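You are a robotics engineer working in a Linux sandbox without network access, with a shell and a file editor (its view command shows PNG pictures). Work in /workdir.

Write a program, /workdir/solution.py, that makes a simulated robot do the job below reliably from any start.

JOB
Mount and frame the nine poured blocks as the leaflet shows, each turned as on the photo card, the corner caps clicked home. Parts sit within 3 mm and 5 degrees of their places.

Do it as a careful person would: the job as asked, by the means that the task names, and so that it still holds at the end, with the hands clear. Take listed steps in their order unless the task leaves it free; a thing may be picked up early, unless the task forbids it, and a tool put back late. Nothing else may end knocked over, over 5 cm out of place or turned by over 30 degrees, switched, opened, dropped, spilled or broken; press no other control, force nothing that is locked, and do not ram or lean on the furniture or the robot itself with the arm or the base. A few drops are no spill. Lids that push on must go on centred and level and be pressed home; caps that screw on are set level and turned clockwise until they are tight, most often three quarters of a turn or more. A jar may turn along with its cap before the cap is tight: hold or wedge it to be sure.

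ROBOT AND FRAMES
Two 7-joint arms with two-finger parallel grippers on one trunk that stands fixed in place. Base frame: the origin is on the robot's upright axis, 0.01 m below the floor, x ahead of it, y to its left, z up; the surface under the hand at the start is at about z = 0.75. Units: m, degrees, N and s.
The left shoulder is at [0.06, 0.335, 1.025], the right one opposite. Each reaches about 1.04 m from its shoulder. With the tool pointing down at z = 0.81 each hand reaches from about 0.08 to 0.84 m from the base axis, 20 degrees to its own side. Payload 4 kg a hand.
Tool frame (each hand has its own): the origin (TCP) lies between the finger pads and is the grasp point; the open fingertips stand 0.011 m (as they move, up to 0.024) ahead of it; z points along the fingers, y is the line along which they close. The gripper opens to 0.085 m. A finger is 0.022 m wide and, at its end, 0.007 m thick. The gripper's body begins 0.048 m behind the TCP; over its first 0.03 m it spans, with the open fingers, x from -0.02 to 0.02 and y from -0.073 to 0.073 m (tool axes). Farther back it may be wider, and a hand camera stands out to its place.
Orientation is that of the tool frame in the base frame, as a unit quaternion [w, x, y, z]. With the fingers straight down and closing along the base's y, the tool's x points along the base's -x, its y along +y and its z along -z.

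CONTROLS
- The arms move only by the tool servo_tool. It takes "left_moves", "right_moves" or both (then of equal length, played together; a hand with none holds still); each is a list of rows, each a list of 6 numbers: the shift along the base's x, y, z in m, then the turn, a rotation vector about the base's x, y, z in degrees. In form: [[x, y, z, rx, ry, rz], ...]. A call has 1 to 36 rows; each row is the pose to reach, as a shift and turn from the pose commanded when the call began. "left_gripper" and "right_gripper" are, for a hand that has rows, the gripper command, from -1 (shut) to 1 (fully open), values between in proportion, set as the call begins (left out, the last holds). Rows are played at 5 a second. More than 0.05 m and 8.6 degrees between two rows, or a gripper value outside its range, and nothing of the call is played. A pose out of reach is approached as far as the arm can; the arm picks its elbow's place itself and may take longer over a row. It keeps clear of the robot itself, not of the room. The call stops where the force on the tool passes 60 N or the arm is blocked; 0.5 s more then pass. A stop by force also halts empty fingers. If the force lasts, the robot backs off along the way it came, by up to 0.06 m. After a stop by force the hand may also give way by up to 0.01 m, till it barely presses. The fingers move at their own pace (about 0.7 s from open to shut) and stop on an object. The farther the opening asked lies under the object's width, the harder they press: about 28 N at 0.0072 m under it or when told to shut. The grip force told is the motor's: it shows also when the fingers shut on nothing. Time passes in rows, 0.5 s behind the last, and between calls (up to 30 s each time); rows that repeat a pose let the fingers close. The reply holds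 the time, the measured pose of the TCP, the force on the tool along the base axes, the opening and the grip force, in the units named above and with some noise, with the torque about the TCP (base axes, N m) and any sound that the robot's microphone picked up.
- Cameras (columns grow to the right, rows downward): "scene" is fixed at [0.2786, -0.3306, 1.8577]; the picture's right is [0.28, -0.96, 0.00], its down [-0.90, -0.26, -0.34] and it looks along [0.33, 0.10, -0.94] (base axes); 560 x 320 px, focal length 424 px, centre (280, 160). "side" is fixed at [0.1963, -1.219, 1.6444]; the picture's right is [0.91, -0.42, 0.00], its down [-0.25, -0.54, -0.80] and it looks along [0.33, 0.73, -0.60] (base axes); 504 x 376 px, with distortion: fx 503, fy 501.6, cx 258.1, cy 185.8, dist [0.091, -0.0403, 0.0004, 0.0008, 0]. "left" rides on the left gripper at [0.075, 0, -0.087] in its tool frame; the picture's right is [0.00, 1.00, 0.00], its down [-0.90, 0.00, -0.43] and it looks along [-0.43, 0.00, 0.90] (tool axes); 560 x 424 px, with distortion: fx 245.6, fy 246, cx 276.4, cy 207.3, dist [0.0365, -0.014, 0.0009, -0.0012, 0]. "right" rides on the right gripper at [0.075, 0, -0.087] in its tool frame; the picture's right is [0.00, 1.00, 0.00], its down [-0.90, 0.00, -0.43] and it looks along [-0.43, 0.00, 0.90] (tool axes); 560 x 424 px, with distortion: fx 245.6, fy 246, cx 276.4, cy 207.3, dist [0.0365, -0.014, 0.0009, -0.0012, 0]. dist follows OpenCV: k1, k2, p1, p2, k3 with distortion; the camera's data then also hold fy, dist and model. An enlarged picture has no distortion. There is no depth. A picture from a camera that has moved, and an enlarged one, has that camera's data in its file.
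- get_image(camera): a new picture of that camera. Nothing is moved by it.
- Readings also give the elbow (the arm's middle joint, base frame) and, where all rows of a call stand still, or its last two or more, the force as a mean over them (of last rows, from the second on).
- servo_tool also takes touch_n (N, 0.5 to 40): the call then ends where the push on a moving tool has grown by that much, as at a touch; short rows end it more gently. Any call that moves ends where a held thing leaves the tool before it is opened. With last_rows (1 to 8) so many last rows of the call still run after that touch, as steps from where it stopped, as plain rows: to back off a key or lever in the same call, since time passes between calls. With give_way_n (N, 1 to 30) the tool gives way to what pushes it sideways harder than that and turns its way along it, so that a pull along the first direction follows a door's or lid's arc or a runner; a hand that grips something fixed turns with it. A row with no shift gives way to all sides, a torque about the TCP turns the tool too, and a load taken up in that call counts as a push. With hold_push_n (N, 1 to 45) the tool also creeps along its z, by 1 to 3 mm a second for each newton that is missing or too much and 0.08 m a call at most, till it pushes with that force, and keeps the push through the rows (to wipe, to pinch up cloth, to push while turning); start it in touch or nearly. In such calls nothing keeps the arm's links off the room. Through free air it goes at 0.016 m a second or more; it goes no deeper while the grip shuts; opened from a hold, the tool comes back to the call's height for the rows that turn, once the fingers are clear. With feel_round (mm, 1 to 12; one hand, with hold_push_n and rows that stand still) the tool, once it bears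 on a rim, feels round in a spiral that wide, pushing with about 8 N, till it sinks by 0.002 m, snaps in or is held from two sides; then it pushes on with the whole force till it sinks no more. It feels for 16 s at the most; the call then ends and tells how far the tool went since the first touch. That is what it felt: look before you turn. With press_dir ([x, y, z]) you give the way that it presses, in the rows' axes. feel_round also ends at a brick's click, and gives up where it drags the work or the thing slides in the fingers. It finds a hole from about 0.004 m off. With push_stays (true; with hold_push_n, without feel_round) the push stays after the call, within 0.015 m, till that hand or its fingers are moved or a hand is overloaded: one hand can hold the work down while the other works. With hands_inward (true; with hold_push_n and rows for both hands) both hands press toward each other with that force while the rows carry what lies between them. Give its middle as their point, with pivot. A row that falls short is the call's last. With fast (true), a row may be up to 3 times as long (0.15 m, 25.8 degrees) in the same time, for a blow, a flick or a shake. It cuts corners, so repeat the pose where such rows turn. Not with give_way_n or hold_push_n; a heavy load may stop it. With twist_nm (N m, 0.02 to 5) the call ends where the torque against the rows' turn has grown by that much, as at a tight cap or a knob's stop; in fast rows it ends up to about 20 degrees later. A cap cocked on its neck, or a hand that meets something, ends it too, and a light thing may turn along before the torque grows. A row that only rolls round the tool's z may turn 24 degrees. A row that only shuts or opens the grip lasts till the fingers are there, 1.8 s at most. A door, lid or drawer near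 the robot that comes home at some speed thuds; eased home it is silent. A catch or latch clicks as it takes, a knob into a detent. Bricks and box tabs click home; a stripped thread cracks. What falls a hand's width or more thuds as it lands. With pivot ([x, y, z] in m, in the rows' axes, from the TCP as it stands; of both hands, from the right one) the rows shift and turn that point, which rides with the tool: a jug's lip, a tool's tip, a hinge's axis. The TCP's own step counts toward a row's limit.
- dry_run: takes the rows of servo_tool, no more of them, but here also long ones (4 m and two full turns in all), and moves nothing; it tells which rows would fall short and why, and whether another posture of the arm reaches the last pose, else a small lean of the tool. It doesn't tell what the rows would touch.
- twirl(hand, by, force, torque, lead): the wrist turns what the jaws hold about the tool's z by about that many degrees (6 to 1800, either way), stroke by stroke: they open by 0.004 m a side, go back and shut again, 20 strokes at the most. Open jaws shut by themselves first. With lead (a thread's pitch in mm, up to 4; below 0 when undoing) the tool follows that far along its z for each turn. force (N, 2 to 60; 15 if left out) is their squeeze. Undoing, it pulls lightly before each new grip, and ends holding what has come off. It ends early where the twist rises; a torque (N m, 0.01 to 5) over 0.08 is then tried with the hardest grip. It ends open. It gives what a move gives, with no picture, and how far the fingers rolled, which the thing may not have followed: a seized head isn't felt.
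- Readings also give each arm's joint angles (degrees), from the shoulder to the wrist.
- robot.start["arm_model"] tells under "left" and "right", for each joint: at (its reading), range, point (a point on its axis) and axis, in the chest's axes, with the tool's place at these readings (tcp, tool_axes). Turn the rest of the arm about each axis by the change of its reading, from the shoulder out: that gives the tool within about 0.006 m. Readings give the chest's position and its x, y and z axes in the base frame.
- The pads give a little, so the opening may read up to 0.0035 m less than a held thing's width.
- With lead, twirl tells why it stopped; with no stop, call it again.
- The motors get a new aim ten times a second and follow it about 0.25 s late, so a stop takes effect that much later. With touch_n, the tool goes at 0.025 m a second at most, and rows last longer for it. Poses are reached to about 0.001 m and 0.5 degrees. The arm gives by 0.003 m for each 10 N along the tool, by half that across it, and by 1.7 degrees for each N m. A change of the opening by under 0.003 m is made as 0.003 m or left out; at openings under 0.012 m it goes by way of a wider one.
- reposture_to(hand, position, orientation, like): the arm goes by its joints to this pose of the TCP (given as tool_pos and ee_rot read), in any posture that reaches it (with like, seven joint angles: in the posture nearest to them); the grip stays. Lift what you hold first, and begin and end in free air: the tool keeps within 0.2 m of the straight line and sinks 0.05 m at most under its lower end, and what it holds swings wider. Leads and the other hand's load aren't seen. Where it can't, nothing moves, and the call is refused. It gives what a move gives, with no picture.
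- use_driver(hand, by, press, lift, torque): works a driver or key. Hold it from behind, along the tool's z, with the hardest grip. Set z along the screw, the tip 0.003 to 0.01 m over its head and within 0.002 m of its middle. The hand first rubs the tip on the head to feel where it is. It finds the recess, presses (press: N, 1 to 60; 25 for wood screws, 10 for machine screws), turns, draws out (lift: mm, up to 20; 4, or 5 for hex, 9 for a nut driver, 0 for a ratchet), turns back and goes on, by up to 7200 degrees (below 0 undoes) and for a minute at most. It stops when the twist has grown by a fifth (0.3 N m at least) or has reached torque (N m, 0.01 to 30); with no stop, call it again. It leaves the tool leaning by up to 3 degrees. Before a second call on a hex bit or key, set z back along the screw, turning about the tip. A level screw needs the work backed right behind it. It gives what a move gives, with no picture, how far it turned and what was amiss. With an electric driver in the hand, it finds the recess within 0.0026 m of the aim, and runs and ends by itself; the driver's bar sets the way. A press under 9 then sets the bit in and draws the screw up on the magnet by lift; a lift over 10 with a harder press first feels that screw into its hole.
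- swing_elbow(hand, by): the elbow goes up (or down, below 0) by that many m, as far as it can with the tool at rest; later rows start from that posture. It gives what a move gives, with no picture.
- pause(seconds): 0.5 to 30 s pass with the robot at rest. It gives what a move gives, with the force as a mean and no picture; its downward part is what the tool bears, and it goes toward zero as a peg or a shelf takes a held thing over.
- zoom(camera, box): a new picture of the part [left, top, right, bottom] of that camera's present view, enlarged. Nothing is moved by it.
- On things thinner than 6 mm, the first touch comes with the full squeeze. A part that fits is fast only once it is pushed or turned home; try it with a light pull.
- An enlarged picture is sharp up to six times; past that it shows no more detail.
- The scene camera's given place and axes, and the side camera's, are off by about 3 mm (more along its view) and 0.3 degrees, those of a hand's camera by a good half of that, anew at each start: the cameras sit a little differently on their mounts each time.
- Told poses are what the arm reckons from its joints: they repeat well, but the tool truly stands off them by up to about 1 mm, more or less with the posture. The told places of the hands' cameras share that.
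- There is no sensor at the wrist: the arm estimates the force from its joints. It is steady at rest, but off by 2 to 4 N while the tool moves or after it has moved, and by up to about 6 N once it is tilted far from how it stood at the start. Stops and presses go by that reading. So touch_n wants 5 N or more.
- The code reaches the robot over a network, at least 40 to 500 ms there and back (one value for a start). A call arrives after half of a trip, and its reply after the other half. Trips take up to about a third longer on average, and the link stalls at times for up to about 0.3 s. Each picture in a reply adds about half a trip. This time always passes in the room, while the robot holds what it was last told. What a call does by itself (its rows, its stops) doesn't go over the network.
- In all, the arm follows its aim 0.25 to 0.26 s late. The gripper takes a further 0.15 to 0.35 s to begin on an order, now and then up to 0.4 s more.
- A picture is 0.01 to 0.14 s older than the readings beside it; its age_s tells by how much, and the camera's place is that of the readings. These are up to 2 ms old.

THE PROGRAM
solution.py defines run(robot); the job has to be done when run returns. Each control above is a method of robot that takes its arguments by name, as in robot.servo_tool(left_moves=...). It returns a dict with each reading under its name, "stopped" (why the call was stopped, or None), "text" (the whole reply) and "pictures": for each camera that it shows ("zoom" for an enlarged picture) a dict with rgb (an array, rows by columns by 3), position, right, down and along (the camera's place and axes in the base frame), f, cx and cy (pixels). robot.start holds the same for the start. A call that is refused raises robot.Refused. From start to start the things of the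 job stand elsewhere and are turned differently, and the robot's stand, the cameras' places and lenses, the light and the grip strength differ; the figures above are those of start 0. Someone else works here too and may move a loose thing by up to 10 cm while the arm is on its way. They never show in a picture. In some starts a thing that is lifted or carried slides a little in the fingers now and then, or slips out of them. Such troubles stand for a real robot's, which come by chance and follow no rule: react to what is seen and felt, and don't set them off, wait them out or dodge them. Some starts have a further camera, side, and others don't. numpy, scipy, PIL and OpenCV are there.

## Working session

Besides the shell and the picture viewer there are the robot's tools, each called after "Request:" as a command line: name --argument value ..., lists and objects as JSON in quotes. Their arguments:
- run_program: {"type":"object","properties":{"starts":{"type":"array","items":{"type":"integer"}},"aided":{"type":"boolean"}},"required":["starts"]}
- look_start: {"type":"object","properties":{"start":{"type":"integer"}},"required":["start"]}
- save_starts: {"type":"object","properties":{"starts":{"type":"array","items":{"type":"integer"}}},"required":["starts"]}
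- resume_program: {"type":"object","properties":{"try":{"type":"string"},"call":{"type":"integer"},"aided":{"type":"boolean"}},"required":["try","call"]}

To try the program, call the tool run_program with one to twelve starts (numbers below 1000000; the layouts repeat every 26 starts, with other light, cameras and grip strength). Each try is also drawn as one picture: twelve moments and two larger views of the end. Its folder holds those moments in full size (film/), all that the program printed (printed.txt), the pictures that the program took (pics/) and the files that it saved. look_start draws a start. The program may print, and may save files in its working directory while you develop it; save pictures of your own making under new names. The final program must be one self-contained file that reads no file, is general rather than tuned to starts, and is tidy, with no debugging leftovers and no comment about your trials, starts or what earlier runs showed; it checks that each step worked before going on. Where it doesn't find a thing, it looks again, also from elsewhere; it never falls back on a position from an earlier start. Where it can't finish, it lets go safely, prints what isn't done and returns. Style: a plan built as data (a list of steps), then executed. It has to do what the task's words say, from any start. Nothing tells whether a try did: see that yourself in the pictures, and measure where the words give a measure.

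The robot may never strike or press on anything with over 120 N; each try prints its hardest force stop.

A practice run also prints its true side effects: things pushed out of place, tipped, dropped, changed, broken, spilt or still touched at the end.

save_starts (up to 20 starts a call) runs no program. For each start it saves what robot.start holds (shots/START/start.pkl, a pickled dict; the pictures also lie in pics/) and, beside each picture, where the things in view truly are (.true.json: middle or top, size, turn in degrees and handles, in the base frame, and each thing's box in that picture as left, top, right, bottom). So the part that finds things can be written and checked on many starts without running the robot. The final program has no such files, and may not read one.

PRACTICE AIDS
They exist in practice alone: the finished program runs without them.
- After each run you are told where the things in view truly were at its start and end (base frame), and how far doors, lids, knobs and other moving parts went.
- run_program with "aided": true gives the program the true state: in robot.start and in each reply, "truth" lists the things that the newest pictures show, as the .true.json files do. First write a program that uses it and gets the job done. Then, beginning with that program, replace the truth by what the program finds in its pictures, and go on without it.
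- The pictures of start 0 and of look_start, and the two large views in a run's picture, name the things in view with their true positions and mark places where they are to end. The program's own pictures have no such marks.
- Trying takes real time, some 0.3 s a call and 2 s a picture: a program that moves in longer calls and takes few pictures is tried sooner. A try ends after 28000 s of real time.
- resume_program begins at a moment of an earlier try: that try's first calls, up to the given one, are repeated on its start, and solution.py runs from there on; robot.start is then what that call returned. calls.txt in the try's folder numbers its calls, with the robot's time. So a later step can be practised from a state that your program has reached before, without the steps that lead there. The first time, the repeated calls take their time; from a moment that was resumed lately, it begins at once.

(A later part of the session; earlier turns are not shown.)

```bash
cd /workdir && cat src/p5_bench.py src/p7_run.py
```

```text
# ---------------------------------------------------------------- what is where

class Bench:
    """Knows the things on the table, looks for them, and moves the hands about above them."""

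    def __init__(self, robot):
        self.rig = Rig(robot)
        self.table = NOMINAL_TABLE
        self.level = dict.fromkeys(HANDS, NOMINAL_TABLE)    # the table's height as each arm reckons it
        self.board = self.photo = self.tiles = None
        self.parts = []
        self.phantoms = []                                  # sightings that a close look didn't bear out
        self.tried = []                                     # the tool poses of the grasps so far
        self.fixtures = Terrain(np.zeros(Terrain.SHAPE, np.float32))
        self.hand = HANDS[0]                                # the hand at work; the other one is parked
        self.held = self.in_hand = None

    # -- state

    def tool(self):
        return self.rig.pose(self.hand)

    def set_board(self, pose):
        self.board = frame(pose[:3, 3], yaw_of(pose))
        for part in self.parts:
            if part.seat is not None:
                part.pose = self.board @ part.seat

    def loose(self, kind=None, tile=None):
        return [part for part in self.parts
                if part.seat is None and part is not self.held and kind in (None, part.kind) and tile in (None, part.tile)]

    def mounted(self, seat):
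        return next((part for part in self.parts if part.seat is not None and apart(part.seat, seat) < 0.001), None)

    def empty_pockets(self):
        return sorted(set(range(9)) - {part.tile for part in self.parts if part.seat is not None})

    def in_place(self, sort, margin=0.0012):
        """The boxes of the mounted blocks, rails or caps."""
        return [box for part in self.parts if part.seat is not None and sort in part.kind for box in part.boxes(margin)]

    def blockers(self, *but):
        if self.held is not None:
            self.held.pose = self.tool() @ self.in_hand
        return [box for part in self.parts if part not in but and part.quality for box in part.boxes(0.0012)]

    def terrain(self, *but):
        boxes = [box for part in self.parts if part not in (*but, self.held) for box in part.boxes()]
        if self.board is not None:
            boxes.append((self.board @ frame(UP * BOARD / 2), BOARD / 2))
            boxes.append((self.board @ frame([BOARD[0] / 2 + 0.01, 0, 0.004]), np.array([0.014, 0.016, 0.004])))
            boxes += [(self.board @ frame(pin + UP * PIN_TOP / 2), np.array([PIN_RADIUS, PIN_RADIUS, PIN_TOP / 2]))
                      for pin in PINS]
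        return self.fixtures.with_boxes(boxes, self.table)

    # -- getting about

    def travel(self, goal, opening=None):
        """Takes the hand to goal; an empty one first puts its arm's posture right if that has drifted."""
        if self.held is None and self.rig.wound_up(self.hand):
            with contextlib.suppress(Trouble):
                self.cross(tool_pose([0.46, 0.38 * SIDE[self.hand], 1.05], 0))
            if self.tool()[2, 3] < 1.0:
                self.rig.lift(self.hand, 0.12, 0.03)
            self.rig.unfold(self.hand)
        self.cross(goal, opening)

    def cross(self, goal, opening=None):
        """Up, across and down to goal, high enough for the hand and its load to clear everything."""
        hand, start = self.hand, self.rig.aim[self.hand]
        points = hand_points(max(self.rig.opening(hand), opening or 0))
        if self.held is not None:
            load = apply(self.in_hand, underside(SIZE[self.held.kind])), self.held.corners(pose=self.in_hand)
            points = np.vstack([points, *load])
        terrain = self.terrain().widened(0.008)
        lowest = self.table + 0.012 + max(pose[2, 3] - apply(pose, points)[:, 2].min() for pose in (start, goal))
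        detour = self.round_the_board(start, goal) if self.held is not None and self.held.kind == "cap" else []
        ways = sorted(itertools.product(np.arange(0, 0.36, 0.006), (0, 0.06, 0.12, 0.2)), key=lambda w: w[0] + 0.7 * w[1])
        for rise, back in ways:
            ends = [at_height(pose, max(pose[2, 3], lowest + rise)) for pose in (start, goal)]
            via = [at_height(pose, lowest + rise) for pose in detour] or [shifted(p, [-back, 0, 0]) for p in ends if back]
            corners = [ends[0], *via, ends[1]]
            way = [within_reach(hand, pose) for pose in ends[:1] + between(hand, corners, 0.012, 2.5)]
            if terrain.clearance(np.array(way), points, self.table).min() > 0.009:
                break
        else:
            raise Trouble("there is no free way for the hand")
        stopped = way[0][2, 3] - start[2, 3] > 0.002 and self.rig.move(hand, way[0], step=0.015)
        stopped = stopped or self.rig.glide(hand, *way[::3 if self.held is None else 2], way[-1], way[-1], goal,
                                            opening=opening, step=0.04 if self.held is None else 0.025)
        self.check_grip()
        if stopped:
            raise Trouble(f"the arm was stopped on its way: {stopped}")

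    def round_the_board(self, start, goal):
        """Poses that lead past the board's front, so that a cap is never over the gaps between the blocks."""
        def cost(via):
            stations = [pose[:3, 3] for pose in (start, *via, goal)]
            return sum(np.linalg.norm(b - a) * (1 + 10 * self.over_board(np.linspace(a, b, 40), 0.01).mean())
                       for a, b in zip(stations, stations[1:]))

        corners = sorted(apply(self.board, CORNERS[::2] * (BOARD / 2 + 0.04)), key=lambda corner: corner[0])[:2]
        yaw, lean = tool_numbers(self.hand, goal)[3:5]
        choices = [[tool_pose([x, y, goal[2, 3]], yaw, lean + change) for change in sorted(range(-30, 31, 5), key=abs)]
                   for x, y, _ in corners]
        corners = [next((pose for pose in poses if reachable(self.hand, pose, 0.01)), poses[0]) for poses in choices]
        return min((via for count in range(3) for via in itertools.permutations(corners, count)), key=cost)

    def check_grip(self):
        if self.held is not None and self.rig.opening(self.hand) < self.held.width - 0.006:
            self.held.pose = self.tool() @ self.in_hand
            self.held.quality, self.held = 0.0, None
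            self.rig.rest(self.hand, 2, self.rig.opening(self.hand) + 0.004)
            raise Trouble("it slipped out of the fingers")

    def park(self):
        self.travel(tool_pose([0.33, 0.56 * SIDE[self.hand], 1.06], 20 * SIDE[self.hand]))

    def use(self, hand):
        if hand != self.hand:
            self.park()
            self.hand = hand

    def nearer_hand(self, point):
        """The hand at work, unless the other one is much better placed for point."""
        return min(HANDS, key=lambda hand: max(np.linalg.norm((point - SHOULDER[hand])[:2]), 0.78) - 0.02 * (hand == self.hand))

    def look_at(self, point, distance, turn=0.0, lean=25.0, opening=0.0):
        """Takes the camera to where it sees point, staying clear of whatever stands on the table."""
        pose = camera_pose(self.hand, point, bearing(self.hand, point) + turn, lean, distance)
        terrain = self.terrain().widened(0.02)
        for _ in range(20):
            if terrain.clearance(pose, hand_points(FULL_OPENING), self.table) > 0.03:
                break
            pose = within_reach(self.hand, shifted(pose, [-0.02, 0, 0.005]))
        self.travel(pose, opening if self.held is None else None)

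    # -- the board and the card

    def fit_board(self, views, pose, slack, reaches, by_rails=True):
        """Mounted rails hide the board's edges, but stand for them only within the play of their holes."""
        def shape_of(rail):
            return Shape(lambda eye: placed(rail.seat, part_outline(rail.kind, apply(inverse(rail.seat), eye))),
                         any_change, self.blockers(rail))

        shapes = [Shape(lambda eye: board_outline(eye, self.empty_pockets()), dark_to_light, self.blockers())]
        shapes += [shape_of(part) for part in self.parts if by_rails and part.seat is not None and "rail" in part.kind]
        return fit_shapes(views, pose, shapes, slack, reaches)

    def find_board(self):
        """Finds the board from high up, then from straight above, and tells its hanger's side."""
        places = [np.array([x, y, self.table]) for x, y in ((0.62, -0.08), (0.62, 0.15), (0.5, -0.3), (0.45, 0.0))]
        for place in ([] if self.board is None else [self.board[:3, 3]]) + places:
            self.look_at(place, 0.43, -bearing(self.hand, place) / 2)
            score, rough = spot_board(self.rig.view(self.hand), self.table, self.empty_pockets())
            if score < 0.3:
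                continue
            self.look_at(rough[:3, 3], 0.38, -bearing(self.hand, rough[:3, 3]) - 80 * SIDE[self.hand], 20)
            view, options = self.rig.view(self.hand), []
            rough = spot_board(view, self.table, self.empty_pockets())[1]
            for turn in QUARTERS:
                self.set_board(rough @ frame(yaw=turn))
                fit = self.fit_board([view], self.board, [0.01, 0.01, 0.015, 0.2, 0.2, 3], (0.008, 0.006, 0.004, 0.002))
                hanger = hanger_evidence(view, fit.pose) or 0.0
                if fit.good(0.6, 60) and hanger > 0.1:
                    options.append((fit.share + hanger, turn, fit.pose))
            if options:
                return self.set_board(max(options)[2])
        raise Trouble("the backing board isn't to be seen")

    def board_has_moved(self):
        before = self.board
        self.find_board()
        moved = np.linalg.norm(apply(before, PINS) - apply(at_height(self.board, before[2, 3]), PINS), axis=1).max() > 0.004
        if not moved:
            self.set_board(before)
        return moved

    def find_card(self):
        """Reads the photo card's tiles, each from a picture that doesn't overexpose it."""
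        readings = []
        places = [("right", -0.3), ("right", -0.45), ("right", -0.1), ("left", 0.15), ("left", 0.4)]
        for (hand, y), (x, z, lean) in itertools.product(places, [(0.6, 1.12, 48), (0.64, 1.16, 54)]):
            self.use(hand)
            self.travel(within_reach(hand, tool_pose([x, self.board[1, 3] + y, z], 0, lean)), FULL_OPENING)
            view = self.rig.view(hand)
            photo = locate_photo(view)
            if photo is None:
                continue
            for view in (self.rig.view(hand, apply(photo, CORNERS * [0.14, 0.14, 0])), view):
                tiles = read_photo(view, photo)
                if tiles is not None:
                    readings.append(tiles)
                    self.photo, self.tiles = photo, [min(versions, key=overexposure) for versions in zip(*readings)]
            if readings and not any(map(overexposure, self.tiles)):
                break
        if not readings:
            raise Trouble("the photo card isn't to be seen")

    def calibrate_hand(self, hand):
        """Feels the board's height and learns from several views of it how the hand's camera sits."""
        self.use(hand)
        spots = apply(self.board, [[x, y, BOARD[2]] for x in (-0.106, 0.106) for y in (-0.04, 0.04)])
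        poses = np.array([finger_pose(spot, yaw_of(self.board) + turn, lean, 0.0)
                          for spot in spots for turn in (90, -90) for lean in LEANS])
        pose = poses[strain(hand, poses).argmin()]
        self.travel(shifted(pose, UP * 0.03), 0.0)
        self.rig.lower(hand, 0.018, 8, 0.005)
        if not self.rig.lower(hand, 0.026, 6):
            raise Trouble("the board can't be felt")
        self.rig.rest(hand)
        tips = apply(self.tool(), [[x, 0, fingertip(0.0)] for x in (-0.011, 0.011)])
        board = at_height(self.board, tips[:, 2].min() - BOARD[2])
        if abs(board[2, 3] - self.board[2, 3]) > 0.01:
            raise Trouble("the board isn't as high as it looks")
        views, fits = [], []
        for turn, lean, distance in ((-75, 20, 0.22), (0, 0, 0.19), (0, 22, 0.32), (75, 15, 0.21), (90, 38, 0.23)):
            self.look_at(board[:3, 3], distance, turn, lean)
            view = self.rig.view(hand)
            fit = self.fit_board([view], board, [0.01] * 3 + [2] * 3, (0.007, 0.004, 0.002, 0.001))
            if fit.good(0.7, 100):
                views.append(view)
                fits.append(fit)
        if len(views) < 4:
            raise Trouble("the board isn't where it was")
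        self.rig.correction[hand], board = calibrate(views, fits, board)
        for view in views:
            view.correct(self.rig.correction[hand])
            if apart(self.fit_board([view], board, LYING, (0.007, 0.002)).pose, board) > 0.0012:
                raise Trouble("the views of the board don't agree")
        self.table = self.level[hand] = board[2, 3]
        self.set_board(board)

    # -- the loose parts

    def recognise(self, views, kinds, near=None, rise=None):
        """The loose parts of these kinds that the views agree on: flat on the table, or else askew about rise above it."""
        area = {} if near is None else {"centre": near, "radius": 0.26 if rise is None or "block" not in kinds else 0.12}
        floor, slack, found = self.level[self.hand] + (rise or 0), LYING if rise is None else TUMBLED, []
        tiles = {number: self.tiles[number] for number in self.empty_pockets() if "block" in kinds}
        for view in views if tiles else ():
            for tile, pose in spot_blocks(Overhead([view], floor + SIZE["block"][2], **area), tiles):
                pose, likeness = match_block(view, pose, tiles[tile], slack)
                fit = fit_part(views, "block", pose, slack, (0.003, 0.002, 0.001)) if likeness > 0.6 else Fit(pose)
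                if likeness * fit.share > 0.42:
                    found.append(Part("block", fit.pose, tile, likeness * fit.share))
        overhead, rails = Overhead(views, floor + 0.0065, **area), [kind for kind in kinds if "rail" in kind]
        blocks, bars = self.in_place("block"), spot_rails(overhead) if rails else []
        for kind in rails if rise is not None else ():
            bars += spot_rectangles(views, np.r_[near[:2], floor], SIZE[kind] * [1, 1, 0.7], brown=True)[:4]
        for pose in bars:
            quality, kind, turned, pose = identify_rail(views, rails, at_height(pose, floor), slack, blocks)
            if quality > (0.6 if rise is None else 0.4):
                found.append(Part(kind, pose, None, quality, turned=turned))
        for score, pose in spot_caps(overhead, rise is None)[:12 * len(views)] if "cap" in kinds else ():
            fit = fit_part(views, "cap", frame([*pose[:2, 3], floor], yaw_of(self.board)), LYING, (0.004, 0.002), blocks)
            foreign = (self.fixtures.under(ring(fit.pose[:3, 3], 0.02)[:, :3]) > 0).mean()
            if score > 0.3 and fit.good(0.6, 10 + 10 * len(views)) and foreign < 0.4:
                quality = min(2 * score, 0.8) * fit.share * (1 - foreign / 2)
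                found.append(Part("cap", at_height(fit.pose, floor), None, quality))
        for part in found:
            part.flat = rise is None
            part.quality *= 0.6 + 0.4 * unit(views[0].eye - part.pose[:3, 3])[2]
        return [part for part in found if self.plausible(part, views[0].eye)]

    def recognise_by_shape(self, views, tile, near):
        """Sightings of blocks round near; one that stands on its edge or lies on its face is taken for this tile's."""
        def evidence(block):
            pose = block.pose @ attitude("block", block.turned)
            return max(paint_evidence(views, pose @ frame(yaw=yaw), self.tiles[block.tile])
                       for yaw in (QUARTERS if block.turned else [0]))

        found = []
        for turned, ways in ((1, [(tile, 1, 0), (tile, 1, 180)]),
                             (2, [(tile, 2, 0), *itertools.product(self.empty_pockets(), [0], QUARTERS)])):
            for pose in spot_rectangles(views, near, abs(attitude("block", turned)[:3, :3] @ SIZE["block"])):
                fit = fit_part(views, "block", pose, TUMBLED, (0.004, 0.002, 0.001), self.blockers(), turned)
                quality = fit.share / 2 - apart(fit.pose, frame(near))
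                blocks = [Part("block", fit.pose @ frame(yaw=yaw), which, quality, False, over) for which, over, yaw in ways]
                if fit.good(0.66, 200) and self.plausible(blocks[0], views[0].eye):
                    found.append(max(blocks, key=evidence))
        return found

    def plausible(self, part, eye):
        """Whether a sighting is neither a mounted part, nor a picture on the card, nor known to be false."""
        covers = self.in_place(part.kind.split()[-1], 0.003) + [(self.photo, np.array([0.17, 0.14, 0.002]))]
        doubts = sum((kind, flat) == (part.kind, part.flat) and apart(pose, part.pose) < 0.015
                     for kind, flat, pose in self.phantoms)
        base = part.corners(-0.002) if part.kind == "block" else apply(part.pose, underside(SIZE[part.kind], -0.002))
        in_board = (self.over_board(base) & (part.flat | (base[:, 2] < self.table + 0.009))).any()
        off_table = not part.flat and self.fixtures.under(base).all()
        return not (doubts > 1 or in_board or off_table or hidden(eye, part.corners().mean(0, keepdims=True), covers)[0])

    def over_board(self, points, margin=0.0):
        return (abs(apply(inverse(self.board), points)[..., :2]) < BOARD[:2] / 2 + margin).all(-1)

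    def take_stock(self, sightings):
        """Updates the list of loose parts; what was known outweighs a sighting only if it was seen better in that place."""
        def support(part):
            agreeing = sum(other.kind == part.kind and apart(other.pose, part.pose) < 0.007 for other in sightings)
            there = any(other.tile == part.tile and apart(other.pose, part.pose) < 0.013 for other in sightings)
            return part.quality * np.clip(agreeing, there, 3) ** 0.5, part.quality

        known = self.loose()
        kept = [part for part in self.parts if part not in known]
        fresh = []
        for part in sorted(sightings + known, key=support, reverse=True):
            alike = [other for other in kept + fresh if (other.kind, other.tile) == (part.kind, part.tile)]
            if len(alike) < COUNT[part.kind] and not any(other.covers(part.pose[:3, 3], 0.005) for other in fresh):
                fresh.append(part)
        self.parts = kept + fresh

    def survey(self, shift=0.0):
        """Looks over the whole table with both hands."""
        views, sightings = [], []
        for hand in sorted(HANDS, key=lambda hand: hand != self.hand):
            self.use(hand)
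            for x, y, lean in ((0.62, 0.43, 32), (0.62, 0.13, 32), (0.45, 0.13, 22), (0.45, 0.43, 22)):
                self.travel(within_reach(hand, tool_pose([x - shift, (y - shift) * SIDE[hand], 1.03], 0, lean)), 0.0)
                views.append(self.rig.view(hand))
                sightings += self.recognise(views[-1:], SIZE)
        for part in self.loose():
            part.quality /= 2
        self.take_stock(sightings)
        outlines = [part.corners(0.012) for part in self.parts if part.kind != "cap"]
        outlines.append(apply(self.board, CORNERS * (BOARD / 2 + 0.02)))
        back = frame(self.photo[:3, 3], wrap(yaw_of(self.board), 90)) @ frame([-0.2, 0, 0])
        self.fixtures = Terrain.from_views(views, self.table, outlines, back)

    def close_views(self, part, pose):
        """An enlarged picture of a part; of a rail, one of either end of what is in view of it."""
        length, _, height = SIZE[part.kind]
        spine = grid(np.linspace(0.012 - length / 2, length / 2 - 0.012, 40), [0.0], height)[:, 0]
        spine = spine[self.rig.outlook(self.hand).shows(apply(pose, spine))]
        if "rail" not in part.kind or len(spine) < 2:
            return [self.rig.view(self.hand, part.corners(0.01, pose))]
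        return [self.rig.view(self.hand, apply(pose, end + CORNERS * [0.016, 0.014, 0.002])) for end in spine[[0, -1]]]

    def measure(self, part, pose, tight, wide, views=None):
        """A close fit of a part: within the tight slack of its expected pose, unless a wide one fits much better."""
        def fit(start, slack, reaches):
            return fit_part(views, part.kind, start, slack, reaches, blockers, part.turned)

        views = views or self.close_views(part, pose)
        blockers = self.blockers(part) + [(self.board @ frame(UP * BOARD / 2), BOARD / 2 - 0.001)]
        close = max((fit(pose, tight, reaches) for reaches in ((0.0012, 0.0008), (0.003, 0.0015, 0.0008))),
                    key=lambda option: option.share)
        if close.share > 0.9:
            return close
        spread = np.r_[wide[:3], np.radians(wide[3:])]
        starts = [pose @ from_twist(sign * row) for row in np.diag(spread)[np.array(wide) > [0.002] * 3 + [2] * 3]
                  for sign in (-1, 1)] + [pose, shifted(pose, -2 * UP * wide[2])]
        tile = self.tiles[part.tile] if part.kind == "block" and not part.turned else None
        if tile is not None:
            starts.append(match_block(views[0], pose, tile, wide)[0])
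        best = max((fit(start, wide, (0.003, 0.002, 0.0012, 0.0008)) for start in starts),
                   key=lambda option: option.share * min(option.count, 15 + close.count))
        print("      measure", [(round(f.share, 2), f.count, (to_twist(inverse(pose) @ f.pose) * 1000).round(1).tolist()) for f in (close, best)])  #D
        if best.share <= close.share + 0.08:
            return close
        if tile is not None:
            return max(best, close, key=lambda option: option.share + 2 * match_block(views[0], option.pose, tile)[1])
        return best

    def missing(self, kind, tile):
        """How many parts of a kind are neither mounted nor known to lie somewhere."""
        return COUNT[kind] - sum(bool(part.quality) for part in self.parts if (part.kind, part.tile) == (kind, tile))

    def seek(self, lost):
        """Looks round the place where a part was last, from several sides unless it lies flat."""
        def best(parts):
            new = [part for part in parts if part.tile == lost.tile
                   and all(apart(part.pose, other.pose) > 0.01 for other in self.loose() if other.quality)]
            return sorted(new, key=lambda part: part.quality)[-1:]

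        lost.quality = 0.0
        point, missing, views = at_height(lost.pose, self.table)[:3, 3], self.missing(lost.kind, lost.tile), []
        self.use(self.nearer_hand(point))
        for spot in apply(frame(point, bearing(self.hand, point)), [[0, 0, 0], [0, 0.11, 0], [-0.08, 0, 0], [0, -0.11, 0]]):
            self.look_at(spot, 0.27)
            views.append(self.rig.view(self.hand))
            self.take_stock(self.recognise(views[-1:], SIZE, point))
            if self.missing(lost.kind, lost.tile) < missing:
                return
        rises = [0, BOARD[2], 2 * BOARD[2]] if lost.kind == "cap" else np.arange(0, 0.04, 0.008)
        sightings = best([part for rise in rises for part in self.recognise(views, [lost.kind], point, rise)])
        if lost.kind == "block" and not sightings:
            sightings = best([part for rise in rises for part in self.recognise_by_shape(views, lost.tile, point + UP * rise)])
        print("   askew", [(round(p.quality, 2), p.turned, (p.pose[:3, 3] - UP * self.table).round(3).tolist(), round(tilt_of(p.pose))) for p in sorted(sightings, key=lambda p: -p.quality)[:3]])  #D
        self.parts = [part for part in self.parts if part is not lost] + sightings

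    def find(self, kind, tile):
        """The loose parts of a kind, after looking for whatever has gone astray."""
        for lost in self.loose():
            if lost in self.parts and not lost.quality:
                self.seek(lost)
        for shift in (0.05, -0.05):
            if not self.loose(kind, tile):
                self.survey(shift)
            if not self.loose(kind, tile):
                self.seek(Part(kind, shifted(self.board, [0, shift, 0]), tile))
        if not self.loose(kind, tile):
            self.phantoms = []
            raise Trouble("it isn't to be seen")
        return self.loose(kind, tile)


# ---------------------------------------------------------------- the plan

@dataclass
class Step:
    name: str
    action: str
    hand: str = None
    kind: str = None
    tile: int = None
    seat: np.ndarray = None     # in the board's frame
    tries: int = 4


def make_plan():
    """The leaflet's steps: the blocks row by row, the long rails, the short rails, the caps."""
    def mount(name, kind, position, yaw=0, tile=None):
        return Step(name, "fit_cap" if kind == "cap" else "mount", kind=kind, tile=tile, seat=frame(position, yaw), tries=16)

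    rows, columns = ("top", "middle", "bottom"), ("left", "middle", "right")
    plan = [Step("unfold the arms", "get_ready"), Step("find the board, the card and the parts", "look_round")]
    plan += [Step(f"calibrate the {hand} camera", "tune_camera", hand) for hand in HANDS[::-1]]
    plan += [Step("measure where the parts lie", "measure_parts"), Step("bring the board within reach", "draw_board_in")]
    plan += [mount(f"{rows[tile // 3]} {columns[tile % 3]} block", "block", pocket, tile=tile)
             for tile, pocket in enumerate(POCKETS)]
    plan += [mount(f"{columns[1 - side]} rail", "long rail", [0, side * PIN_Y, BOARD[2]]) for side in (1, -1)]
    plan += [mount(f"{rows[1 - end]} rail", "short rail", [end * PIN_X, 0, BOARD[2]], 90) for end in (1, -1)]
    plan += [mount(f"{rows[2 * (k // 2)]} {columns[2 * (k % 2)]} cap", "cap", pin + UP * (BOARD[2] + SIZE["long rail"][2]))
             for k, pin in enumerate(PINS)]
    return plan


def carry_out(job, step, refused):
    """Tries a step till it works; tells whether it did."""
    for _ in range(step.tries):
        try:
            job.let_go()
            print(step.name, job.rig.reply["time_s"])  #D
            getattr(job, step.action)(step)
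            return True
        except (Trouble, refused) as trouble:
            print(f"{step.name}: {trouble}")
    return False


def run(robot):
    job, plan = Job(robot), make_plan()
    while plan and carry_out(job, plan[0], robot.Refused):
        plan.pop(0)
    for action in (job.let_go, job.park):
        try:
            action()
        except (Trouble, robot.Refused) as trouble:
            print(f"while clearing the hands: {trouble}")
    print("Not done: " + "; ".join(step.name for step in plan) if plan else "The picture is mounted and framed.")
```

```bash
cd /workdir && sed -n 238,335p src/p6_job.py
```

```text
        for _ in range(3):
            with contextlib.suppress(Trouble):
                self.park()
                break
        self.held, self.hand = rail, taker if taken else giver
        if taken:
            self.in_hand, rail.turned = inverse(grasp), rail.turned - 1
        self.check_grip()

    # -- fitting

    def sight_board(self, near, strict=True):
        """Measures the board from where the hand is, most closely round a point of it; tells whether it is there."""
        before = self.board
        views = [self.rig.view(self.hand), self.rig.view(self.hand, apply(before, near + CORNERS * [0.03, 0.03, 0.01]))]
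        fit = self.fit_board(views, before, [0.004, 0.004, 0.0002, 0.02, 0.02, 2], (0.005, 0.003, 0.0015, 0.0008))
        self.set_board(fit.pose)
        exact = self.fit_board(views, self.board, [0.0006, 0.0006, 0.0003, 0.02, 0.02, 0.2], (0.001, 0.0006), False)
        pins = [Shape(lambda eye, pin=pin: pin_outline(eye, pin), dark_to_light, self.blockers())
                for pin in PINS if strict and np.linalg.norm((pin - near)[:2]) < 0.015]
        there = fit.good(0.45, 30) and (not pins or fit_shapes(views[1:], exact.pose, pins, FIXED, (0.0008,)).good(0.5, 4))
        print("   board", there, round(fit.share, 2), fit.count, (to_twist(inverse(before) @ exact.pose) * 1000).round(1))  #D
        self.set_board(exact.pose if there else before)
        return there or not strict

    def standoff(self, target, seat):
        """A pose beside target from which the camera sees the seat past the fingers and their load."""
        hand, kind = self.hand, self.held.kind
        outward = unit(self.board[:3, :2] @ seat[:2, 3])
        if kind == "block":
            return drawn_back(target)
        if kind == "cap":
            outlook, pin = self.rig.outlook(hand), apply(self.board @ seat, CORNERS * 0.005 + UP * 0.004)
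            poses = [shifted(target, radius * apply(frame(yaw=turn), outward))
                     for turn in sorted(range(-180, 180, 15), key=abs) for radius in (0.035, 0.05, 0.065)]
            poses.sort(key=lambda pose: not outlook.shows(apply(outlook.tool @ inverse(pose), pin)).all())
        else:
            poses = [shifted(target, outward * way) for way in (0.026, -0.026)]
        return next((pose for pose in poses if reachable(hand, pose, -0.006)), poses[0])

    def hover(self, seat):
        """Holds the part beside its seat, where the camera sees both, and measures them."""
        (length, width, _), strict = SIZE[self.held.kind], True
        for _ in range(4):
            self.set_board(at_height(self.board, self.level[self.hand]))
            target = shifted(self.board @ seat @ inverse(self.in_hand), UP * (HOVER[self.held.kind] - seat[2, 3]))
            self.travel(within_reach(self.hand, self.standoff(target, seat)))
            focus = (self.board @ seat)[:3, 3] + frame(yaw=yaw_of(target))[:3, 0] * (length - width) / 2
            if self.sight_board(apply(inverse(self.board), focus), strict):
                return self.measure_held()
            strict = self.board_has_moved()
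        raise Trouble("the board can't be made out")

    def align(self, goal, height):
        """Holds the part at that height straight over its goal; tells whether it got there untouched."""
        part, limit = self.held, 0.0009 if "rail" in self.held.kind else 0.0006
        for _ in range(4):
            stopped = self.rig.glide(self.hand, shifted(goal, UP * height) @ inverse(self.in_hand), step=0.005, touch_n=8)
            self.check_grip()
            error = (part.corners(pose=self.tool() @ self.in_hand) - part.corners(pose=goal))[::2, :2]
            print("      align", (error.mean(0) * 1000).round(2), round(abs(error).max() * 1000, 2), stopped)  #D
            if stopped or np.linalg.norm(error, axis=1).max() < limit:
                break
        return not stopped and abs(error).max() < 0.002

    def engage(self, goal):
        """Lines the held part up over its goal, and a rail on its pins; tells whether that worked."""
        rail = "rail" in self.held.kind
        for _ in range(3):
            if not self.align(goal, ENTRY[self.held.kind] + (0.004 if rail else 0.0025)):
                return False
            if self.measure_held() < (0.002 if rail else 0.0008):
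                break
        if rail:
            stopped = self.rig.lower(self.hand, 0.009, 7)
            self.check_grip()
            return self.measure_held() < 0.004 and not stopped
        return True

    def height_over(self, goal):
        return (self.tool() @ self.in_hand - goal)[2, 3]

    def sink(self, goal, sway=0.0):
        """Lowers the held part till it bears on something, circling by sway to get it past an edge."""
        start, depth = self.rig.aim[self.hand], max(self.height_over(goal), 0) + 0.005
        if sway:
            circles = [shifted(start, sway * frame(yaw=45 * row)[:3, 0] - UP * min(0.0004 * row, depth - 0.002))
                       for row in range(20)]
            self.rig.play(self.hand, circles + [at_height(start, circles[-1][2, 3])], touch_n=20)
            self.rig.rest(self.hand)
        else:
            self.rig.lower(self.hand, depth, 7)
        self.check_grip()
        print("   down", sway, round(self.height_over(goal) * 1000, 1), self.rig.force(self.hand))  #D
        return self.height_over(goal) < SEATED[self.held.kind]

    def insert(self, seat):
        """Puts the held part into its seat; tells whether it went in."""
```

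```bash
cd /workdir && cat src/p3_rig.py src/p4_plan.py; cat inject.py; cat lg.sh
```

```text
# ---------------------------------------------------------------- the arms

class Rig:
    """The robot's controls in terms of absolute poses."""

    def __init__(self, robot):
        self.robot = robot
        self.reply = robot.start
        self.aim = {hand: self.pose(hand) for hand in HANDS}    # the commanded poses, which rows start from
        self.snaps = 0      # how many have been heard
        self.correction = {hand: np.eye(4) for hand in HANDS}
        self.lens = {hand: robot.start["pictures"].get(hand) or robot.get_image(camera=hand)["pictures"][hand]
                     for hand in HANDS}

    def pose(self, hand):
        w, x, y, z = self.reply[hand + "_ee_rot"]
        return frame(self.reply[hand + "_tool_pos"], rotation=Rotation.from_quat([x, y, z, w]).as_matrix())

    def opening(self, hand):
        return float(np.clip(self.reply[hand + "_width"], 0, FULL_OPENING))

    def force(self, hand):
        return np.array(self.reply[hand + "_wrist_force"], float)

    def wound_up(self, hand):
        """Whether the arm has drifted far from its working posture."""
        angles = self.reply[hand + "_joint angles"]
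        return abs(angles[2]) > 60 or abs(angles[4]) > 100 or angles[5] < 0 or max(map(abs, angles)) > 170

    def play(self, hand, poses, opening=None, **options):
        """Plays one row for each pose; tells why they were stopped, if they were."""
        start = self.aim[hand]
        if opening is not None:
            options[hand + "_gripper"] = float(np.clip(2 * opening / FULL_OPENING - 1, -1, 1))
        options[hand + "_moves"] = [np.r_[(pose - start)[:3, 3], np.degrees(to_twist(pose @ inverse(start))[3:])].tolist()
                                    for pose in poses]
        self.reply = self.robot.servo_tool(**options)
        self.snaps += any(sound in str(self.reply.get("heard")) for sound in ("snap", "click"))
        stopped = self.reply["stopped"] or next((name for name in self.reply if "out of reach" in name), None)
        self.aim[hand] = poses[-1]
        if stopped:
            here = self.pose(hand)
            line = between(hand, [start, *poses], 0.0002) if "touch_n" in options else [here]
            self.aim[hand] = min(line, key=lambda pose: np.linalg.norm((pose - here)[:3, 3]))
        return stopped

    def rest(self, hand, rows=3, opening=None, **options):
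        return self.play(hand, [self.aim[hand]] * rows, opening, **options)

    def move(self, hand, *poses, opening=None, step=0.04, rest=0, **options):
        """Goes through the poses; tells why it was stopped, if it was."""
        path = between(hand, [self.aim[hand], *poses], step)
        path += path[-1:] * rest
        for first in range(0, len(path), 36):
            stopped = self.play(hand, path[first:first + 36], opening, **options)
            if stopped:
                return stopped
        return None

    def glide(self, hand, *poses, **options):
        """A move that comes to rest in free air, where the arm's wandering about its aim can be averaged."""
        stopped = self.move(hand, *poses, rest=3, **options)
        error = to_twist(inverse(self.aim[hand]) @ self.pose(hand))
        usual = np.linalg.norm(error[:3]) < 0.002 and np.linalg.norm(error[3:]) < 0.02
        self.aim[hand] = self.aim[hand] @ from_twist(error * (0.25 if usual else 1.0))
        return stopped

    def lift(self, hand, by, step=0.008):
        return self.glide(hand, shifted(self.aim[hand], UP * by), step=step)

    def lower(self, hand, by, force, step=0.001):
        return self.move(hand, shifted(self.aim[hand], -UP * by), step=step, rest=1, touch_n=force)

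    def unfold(self, hand):
        """Brings the arm into its working posture: elbow up, the wrist in the middle of its range."""
        for x, y, z in ((0.46, 0.38, 1.05), (0.46, 0.3, 1.1), (0.4, 0.45, 1.12), (0.52, 0.25, 1.05)):
            position = [x, y * SIDE[hand], z]
            try:
                self.reply = self.robot.reposture_to(hand=hand, position=position, orientation=[0, 1, 0, 0],
                                                     like=[0, 15, 0, 90, 0, 75, 0])
                self.aim[hand] = self.pose(hand)
                if not self.reply["stopped"]:
                    return
            except self.robot.Refused:
                shift = np.array(position) - self.aim[hand][:3, 3]
                self.play(hand, [shifted(self.aim[hand], shift * part) for part in np.linspace(0.05, 1, 20)])
        raise Trouble(f"the {hand} arm can't take its working posture")

    def outlook(self, hand):
        """What the hand's camera has in view, without taking a picture."""
        camera = self.pose(hand) @ CAMERA_MOUNT
        picture = dict(self.lens[hand], position=camera[:3, 3], right=camera[:3, 0], down=camera[:3, 1], along=camera[:3, 2])
        return View(picture, self.pose(hand), self.opening(hand), self.correction[hand])

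    def view(self, hand, points=None):
        """A picture of the hand's camera, enlarged round the points if any are given."""
        size, part = np.array(self.lens[hand]["rgb"].shape[1::-1], float), 1.0
        if points is not None:
            pixels = np.clip(self.outlook(hand).project(points), 0, size)
            part = max(((np.ptp(pixels, axis=0) + 12) / size).max(), 0.2)
        if part > 0.85:
            picture = self.robot.get_image(camera=hand)["pictures"][hand]
        else:
            half = part * size / 2
            middle = np.clip((pixels.min(0) + pixels.max(0)) / 2, half, size - half)
            box = [int(round(value)) for value in np.r_[middle - half, middle + half]]
            picture = self.robot.zoom(camera=hand, box=box)["pictures"]["zoom"]
        return View(picture, self.pose(hand), self.opening(hand), self.correction[hand])


def camera_pose(hand, point, yaw, lean, distance, ahead=12.0):
    """A tool pose whose camera sees point clear of the fingers, leaning less or drawn in if need be."""
    for lean in np.arange(lean, -26, -3):
        turn = tool_pose([0, 0, 0], yaw, lean)
        camera = turn @ CAMERA_MOUNT
        sight = camera[:3, :3] @ [0, -np.sin(np.radians(ahead)), np.cos(np.radians(ahead))]
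        pose = shifted(turn, point - distance * sight - camera[:3, 3])
        if wrist_angles(hand, pose)[0] > LEAST_BEND + 3 and np.linalg.norm((wrist_of(pose) - SHOULDER[hand])[:2]) > 0.27:
            break
    return within_reach(hand, pose)


def within_reach(hand, pose):
    """The pose, moved toward or away from the shoulder till the arm can take it."""
    outward = unit((wrist_of(pose) - SHOULDER[hand]) * [1, 1, 0])
    shifts = np.array(sorted(np.arange(-100, 101) * 0.003, key=abs))
    poses = np.tile(pose, (len(shifts), 1, 1))
    poses[:, :3, 3] += shifts[:, None] * outward
    fine = ((stretch(hand, poses) < REACH) & (wrist_angles(hand, poses)[0] > LEAST_BEND)
            & ((wrist_of(poses) - SHOULDER[hand]) @ outward > 0.27))
    return poses[fine.argmax()]


def between(hand, poses, step, turn=8.0):
    """Evenly spaced poses through the given ones, never turning the wrist across the end of its range."""
    numbers, path = [tool_numbers(hand, pose) for pose in poses], []
    for here, there in zip(numbers, numbers[1:]):
        count = int(max(np.linalg.norm((there - here)[:3]) / step, abs((there - here)[3:]).sum() / turn)) + 1
        path += [tool_pose(row[:3], *row[3:]) for row in np.linspace(here, there, count + 1)[1:]]
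    return path


# ---------------------------------------------------------------- room to move

@dataclass(eq=False)
class Part:
    kind: str
    pose: np.ndarray
    tile: int = None
    quality: float = 0.0        # how well it was seen; zero if it has gone astray
    flat: bool = True           # whether it lies flat on the table
    turned: int = 0             # by how many quarter turns it is overturned
    seat: np.ndarray = None     # its pose on the board, once it is mounted
    fast: bool = False          # whether it has clicked home

    @property
    def width(self):
        return SIZE[self.kind][2 if "rail" in self.kind and self.turned == 1 else 1]

    def corners(self, margin=0.0, pose=None):
        half = SIZE[self.kind] / 2
        own = apply(attitude(self.kind, self.turned), CORNERS * (half + margin) + UP * half)
        return apply(self.pose if pose is None else pose, own)

    def covers(self, points, margin):
        """Whether any of the points lies within the part's outline, seen from above."""
        return (abs(apply(inverse(self.pose), points)[..., :2]) < SIZE[self.kind][:2] / 2 + margin).all(-1).any()

    def boxes(self, margin=0.0):
        return [(self.pose @ attitude(self.kind, self.turned) @ pose, half + margin) for pose, half in solids(self.kind)]


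def underside(size, margin=0.0, spacing=0.005):
    xs, ys = (np.linspace(-half, half, int(2 * half / spacing) + 2) for half in size[:2] / 2 + margin)
    return grid(xs, ys).reshape(-1, 3)


def hand_points(opening):
    """Points all over the outside of the gripper, its camera and the wrist, in the tool frame."""
    def slab(xs, ys, zs):
        return np.array(list(itertools.product(xs, ys, zs)))
    y, z = opening / 2, fingertip(opening)
    half = [slab(np.linspace(-0.011, 0.011, 5), (y, y + 0.007 + 0.22 * back), [z - back])
            for back in (0, 0.005, 0.01, 0.016, 0.024, 0.034)]
    half += [slab((-0.0135, 0, 0.0135), (y, y + 0.012, y + 0.025), [z - 0.04]),
             slab((-0.02, 0.02), (y, y + 0.018, y + 0.035), [z - 0.05]),
             slab((-0.02, 0.02), (0.03, 0.073), (-0.065, -0.1)),
             slab((-0.045, 0.045), (0, 0.04), (-0.08, -0.14, -0.22)),
             slab((0.06, 0.1), (0, 0.025), (-0.08, -0.12))]
    return np.vstack(half + [points * [1, -1, 1] for points in half])


class Terrain:
    """Heights above the table, on a grid."""

    CELL, ORIGIN, SHAPE = 0.001, np.array([0.1, -0.95]), (1150, 1900)

    def __init__(self, heights):
        self.heights = heights

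    @classmethod
    def from_views(cls, views, table, loose, back):
        """What is neither bare table nor in a loose outline; beyond the pose back it rises like a leaning card."""
        coarse = 4
        points = grid(*(cls.ORIGIN[k] + np.arange(coarse / 2, cls.SHAPE[k], coarse) * cls.CELL for k in (0, 1)), table)
        bare = np.zeros(points.shape[:2], np.uint8)
        for view in views:
            colours, seen = view.sample(points)
            bare |= ndimage.binary_opening(seen & looks_bare(*np.moveaxis(tones(colours) - table_tone(view), -1, 0)))
        for corners in loose:
            cv2.fillConvexPoly(bare, cv2.convexHull(cls.cells(corners)[:, ::-1] // coarse), 1)
        labels, _ = ndimage.label(bare)
        taken = ndimage.binary_opening(labels != np.bincount(labels[labels > 0]).argmax(), np.ones((6, 6)))
        labels, _ = ndimage.label(taken & (apply(inverse(back), points)[..., 0] > 0))
        standing = np.isin(labels, labels[-1][labels[-1] > 0])
        depth = np.zeros(bare.shape, np.float32)
        for row in range(1, len(depth)):
            depth[row] = (depth[row - 1] + coarse * cls.CELL) * standing[row]
        heights = np.maximum(0.03 * taken, ndimage.maximum_filter(np.minimum(2 * depth + 0.02 * standing, 0.32), 5))
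        return cls(cv2.resize(np.float32(heights), cls.SHAPE[::-1], interpolation=cv2.INTER_NEAREST))

    @classmethod
    def cells(cls, points):
        return np.clip(np.round((points[..., :2] - cls.ORIGIN) / cls.CELL), 0, np.array(cls.SHAPE) - 1).astype(np.int32)

    def with_boxes(self, boxes, table):
        heights = np.zeros_like(self.heights)
        for corners in sorted((apply(pose, CORNERS * half) for pose, half in boxes), key=lambda c: c[:, 2].max()):
            cv2.fillConvexPoly(heights, cv2.convexHull(self.cells(corners)[:, ::-1]), corners[:, 2].max() - table)
        return Terrain(np.maximum(heights, self.heights))

    def widened(self, margin):
        width = 2 * round(margin / self.CELL) + 1
        shape = cv2.MORPH_ELLIPSE if width < 20 else cv2.MORPH_RECT
        return Terrain(cv2.dilate(self.heights, cv2.getStructuringElement(shape, (width, width))))

    def under(self, points):
        cells = self.cells(points)
        return self.heights[cells[..., 0], cells[..., 1]]

    def clearance(self, poses, points, table):
        """For each pose, the least height of its points over whatever stands on the table."""
        world = points @ np.swapaxes(poses[..., :3, :3], -1, -2) + poses[..., None, :3, 3]
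        below = self.under(world)
        return np.where(below > 0, world[..., 2] - table - below, 1.0).min(-1)


# ---------------------------------------------------------------- grasps

LEANS = range(-20, 50, 5)
TURNS = {"block": 90, "long rail": 180, "short rail": 180, "cap": 15}
FINGER_GAP = {"block": 0.0055, "long rail": 0.0025, "short rail": 0.0025, "cap": 0.002}
FLANK = {"block": (0.0225, 0.018), "long rail": (0.109, 0.014), "short rail": (0.099, 0.014),
         "cap": (0.0006, CAP_RIM)}      # half the length and the height of what the pads can grip


def finger_pose(point, yaw, lean, opening):
    """The tool pose that puts the middle of the fingertips' lowest edge at point."""
    turn = tool_pose([0, 0, 0], yaw, lean)
    return shifted(turn, point - apply(turn, [-0.011 if lean >= 0 else 0.011, 0, fingertip(opening)]))


def drawn_back(pose):
    """A tool pose, moved back so that the fingers don't hide what is below it."""
    ahead = frame(yaw=yaw_of(pose))[:3, 0]
    return shifted(pose, -ahead * (0.03 + 0.05 * pose[:3, 2] @ ahead))


def poking_poses(point):
    """Tool poses, turned and leaning every way, that set the shut fingertips on point."""
    return np.array([finger_pose(point, yaw, lean, 0.0) @ frame([-0.001 if lean else -0.011, 0, 0])
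                     for yaw in range(0, 360, 15) for lean in range(0, 55, 5)])


def pad_points(width):
    return grid(np.linspace(-0.011, 0.011, 23), fingertip(width) - np.linspace(0, 0.03, 31))[..., [0, 2, 1]].reshape(-1, 3)


def grasp_pose(kind, lean, centred=False):
    """The tool's pose in the part's frame; a rail is taken so far forward that the camera sees the hole at its end."""
    length, width, height = SIZE[kind]
    pose = finger_pose(UP * FINGER_GAP[kind], 0, lean, width)
    pad = apply(pose, pad_points(width))
    along = -pad[pad[:, 2] < FLANK[kind][1], 0].mean()
    if "rail" in kind and not centred:
        camera = pose @ CAMERA_MOUNT
        limit = camera[:3, :3] @ [0, -0.75, 1]
        along = max(along, length / 2 - camera[0, 3] + (camera[2, 3] - height) * limit[0] / limit[2] - 0.001)
    return shifted(pose, [along, 0, 0])


GRASPS = {kind: np.array([frame(yaw=turn) @ grasp_pose(kind, lean) for turn in range(0, 360, step) for lean in LEANS])
          for kind, step in TURNS.items()}


def makeshift_grasps(kind):
    """The usual grasps, then those that are off a part's middle or higher up on it, and how poor each one is."""
    (half, height), grasps, costs = FLANK[kind], list(GRASPS[kind]), [0.0] * len(GRASPS[kind])
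    span, turns = max(half, 0.008), [frame(yaw=turn) for turn in range(0, 360, TURNS[kind])]
    for pose in (grasp_pose(kind, lean, True) for lean in LEANS):
        for along, up in itertools.product(np.linspace(-span, span, 9 + 2 * int(span / 0.006)), (0, 0.0025, 0.005)):
            x, _, z = apply(shifted(pose, [along, 0, up]), pad_points(SIZE[kind][1])).T
            depth = height - z[abs(x) < half].min(initial=height)
            if depth > 0.0025:
                grasps += [turn @ shifted(pose, [along, 0, up]) for turn in turns]
                costs += [1 + 3 * (along / max(span, 0.02)) ** 2 + (0.01 / depth) ** 2] * len(turns)
    return np.array(grasps), np.array(costs)


def strain(hand, poses, spare=0.002):
    """How awkward tool poses are for an arm; infinite where they are out of its reach."""
    lean = np.degrees(np.arccos(np.clip(-poses[..., 2, 2], -1, 1)))
    bend, twist = wrist_angles(hand, poses)
    cost = ((lean / 35) ** 2 + (twist / 135) ** 4 + (np.maximum(stretch(hand, poses) - 0.67, 0) / 0.05) ** 2
            + (np.maximum(30 - bend, 0) / 15) ** 2)
    return np.where(reachable(hand, poses, spare), cost, np.inf)


def strains(kind, poses, spare=0.002):
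    """The strain of each grasp on a part at each of the poses: (poses, hands, grasps)."""
    tools = np.asarray(poses)[:, None] @ GRASPS[kind]
    return np.stack([strain(hand, tools, spare) for hand in HANDS], axis=1)


def seatings(kind, seat):
    """The poses on the board that count as this seat."""
    return [seat @ frame(yaw=turn) for turn in range(0, 360, 360 if kind == "block" else TURNS[kind])]


@dataclass
class Transfer:
    hand: str
    grasp: np.ndarray
    opening: float
    seat: np.ndarray = None     # where it goes on the board, or else
    stop: np.ndarray = None     # where it is set down to be taken anew



_P={'block':0.35,'long rail':0.5,'short rail':0.5,'cap':0.45}; _rng=None; _due=[None]; _n={}
_pick=Job.pick
def _pick2(self,part,transfer):
    global _rng
    _rng=_rng or np.random.default_rng(int(self.rig.robot.start['left_tool_pos'][0]*1e4))
    _due[0]=None; _pick(self,part,transfer)
    if _rng.random()<_P[part.kind]: _due[0]=[self,int(_rng.integers(3,45)),part]
Job.pick=_pick2
_play=Rig.play
def _play2(self,hand,poses,opening=None,**o):
    d=_due[0]
    if d and d[0].held is d[2] and d[0].hand==hand:
        if d[1]>len(poses): d[1]=max(1,d[1]-len(poses)-3)
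        else:
            _due[0]=None; _play(self,hand,poses[:d[1]],opening,**o); a=self.aim[hand]; w=d[2].width
            j=d[0]; h=j.terrain().clearance(a@j.in_hand,underside(SIZE[d[2].kind],.01),j.table)
            r=_rng.uniform(-1,1)*12*(h>.008 and (a@j.in_hand)[2,3]-j.table>.012)
            b=a@frame([0,0,.02])@from_twist([0,0,0,np.radians(r),0,0])@frame([0,0,-.02])
            if j.terrain().clearance(b,hand_points(.05),j.table)<.003 or not reachable(hand,b): b=a; r=0
            _play(self,hand,between(hand,[a,b],.02)); _play(self,hand,[b]*4,min(.085,w+.02))
            if abs(r)>30: _play(self,hand,[b@frame([0,0,-.06])]*2,fast=True); _play(self,hand,between(hand,[self.aim[hand],shifted(a,UP*.03)],.02))
            else: _play(self,hand,between(hand,[b,shifted(a,UP*.03)],.02))
            _play(self,hand,[self.aim[hand]]*6,w-.009); print('  INJECT',d[2].kind,a[:3,3].round(3),round(r))
            return 'the held thing left the tool'
    return _play(self,hand,poses,opening,**o)
Rig.play=_play2
#!/bin/bash
awk -v a=$2 -v b=$3 '$1>=a && $1<=b' runs/$1/log.txt | grep -v -E "  measure|  exact|${4:-XXXX}" | cut -c1-150 | head -${5:-90}
```

```bash
cd /workdir && ls runs | tail -12; ./lg.sh $(ls runs | grep 030 | grep 239) 745 830 "align|press" 70
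```

```text
029_start235
029_start236
029_start237
029_start238
030_start232
030_start234
030_start236
030_start237
030_start238
030_start239
030_start240
030_start241
 747    grip 0.0161 16.9 [-0.7 -0.3  0.2 -2.1 -0.9  3.5]
 751    board True 0.73 66 [-0.2 -0.1 -0.   0.   0.   1.8]
 752    held 1.0 31 [-0.4 -0.1  0.1 -0.2  1.  -0.1]
 758   INJECT cap [ 0.678 -0.1    0.816] 0
 759 bottom left cap: it slipped out of the fingers
 759 bottom left cap 1729.5
 764   route 2.5 left [ 0.935  0.357  0.773  4.199 34.998 -0.006] 0.032 seat
 766    confirm 0 1.0 56 [-1.4  0.   0.1 -0.  -0.1 -0.3]
 769    grip 0.0156 21.2 [-0.2  0.  -0.3  0.3  0.8 -1.5]
 775   INJECT cap [0.792 0.191 0.838] -1
 776 bottom left cap: it slipped out of the fingers
 776 bottom left cap 1764.4
 779   route 0.7 left [ 0.793  0.188  0.773 -3.881 20.008  0.009] 0.032 seat
 781    confirm 0 0.89 50 [-0.3 -0.2 -0.1 -0.1  0.2  0.3]
 784    grip 0.0161 16.8 [-0.1 -0.3 -0.4  0.5 -0.7  0.5]
 790   INJECT cap [ 0.707 -0.117  0.825] 11
 791 bottom left cap: it slipped out of the fingers
 791 bottom left cap 1791.6
 794   route inf right [  0.698  -0.086   0.773 184.377 -19.998   0.002] 0.0 seat
 796   route inf right [  0.698  -0.086   0.773 173.971 -20.014   0.009] 0.0 seat
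 796    drag [ 0.0212132 -0.0212132  0.       ] []
 799    confirm 2 0.94 30 [-0.1 -0.6  0.  -0.1  0.   0.2]
 799 bottom left cap: it lies another way round
 799 bottom left cap 1815.1
 799    aside 0.2638646514570365 2.7353000000000005 0.032 [-0.0048     -0.          0.02598008]
 801    confirm 2 0.98 55 [-0.7 -0.   0.3  0.3  0.4 -1.8]
 804    grip 0.0161 16.2 [ 0.1 -0.2  0.6  1.7  2.5  2.8]
 807    held 1.0 29 [ 0.2 -0.4 -0.   0.1  0.  -0.1]
 811    turn 2 left 45 1931 [  0.649  -0.197   0.777 100.    -32.      0.   ]
 816    confirm 2 0.88 49 [ 0.8 -0.   0.   0.7 -0.7 -0.2]
 819    grip 0.0156 16.2 [ 0.  -0.5  0.2  0.3  0.9  3.1]
 825   INJECT cap [ 0.651 -0.166  0.813] -3
 826 bottom left cap: it slipped out of the fingers
 826 bottom left cap 1878.4
 829   route 0.1 right [ 0.607 -0.159  0.771 13.555  0.001  0.001] 0.032 seat
```

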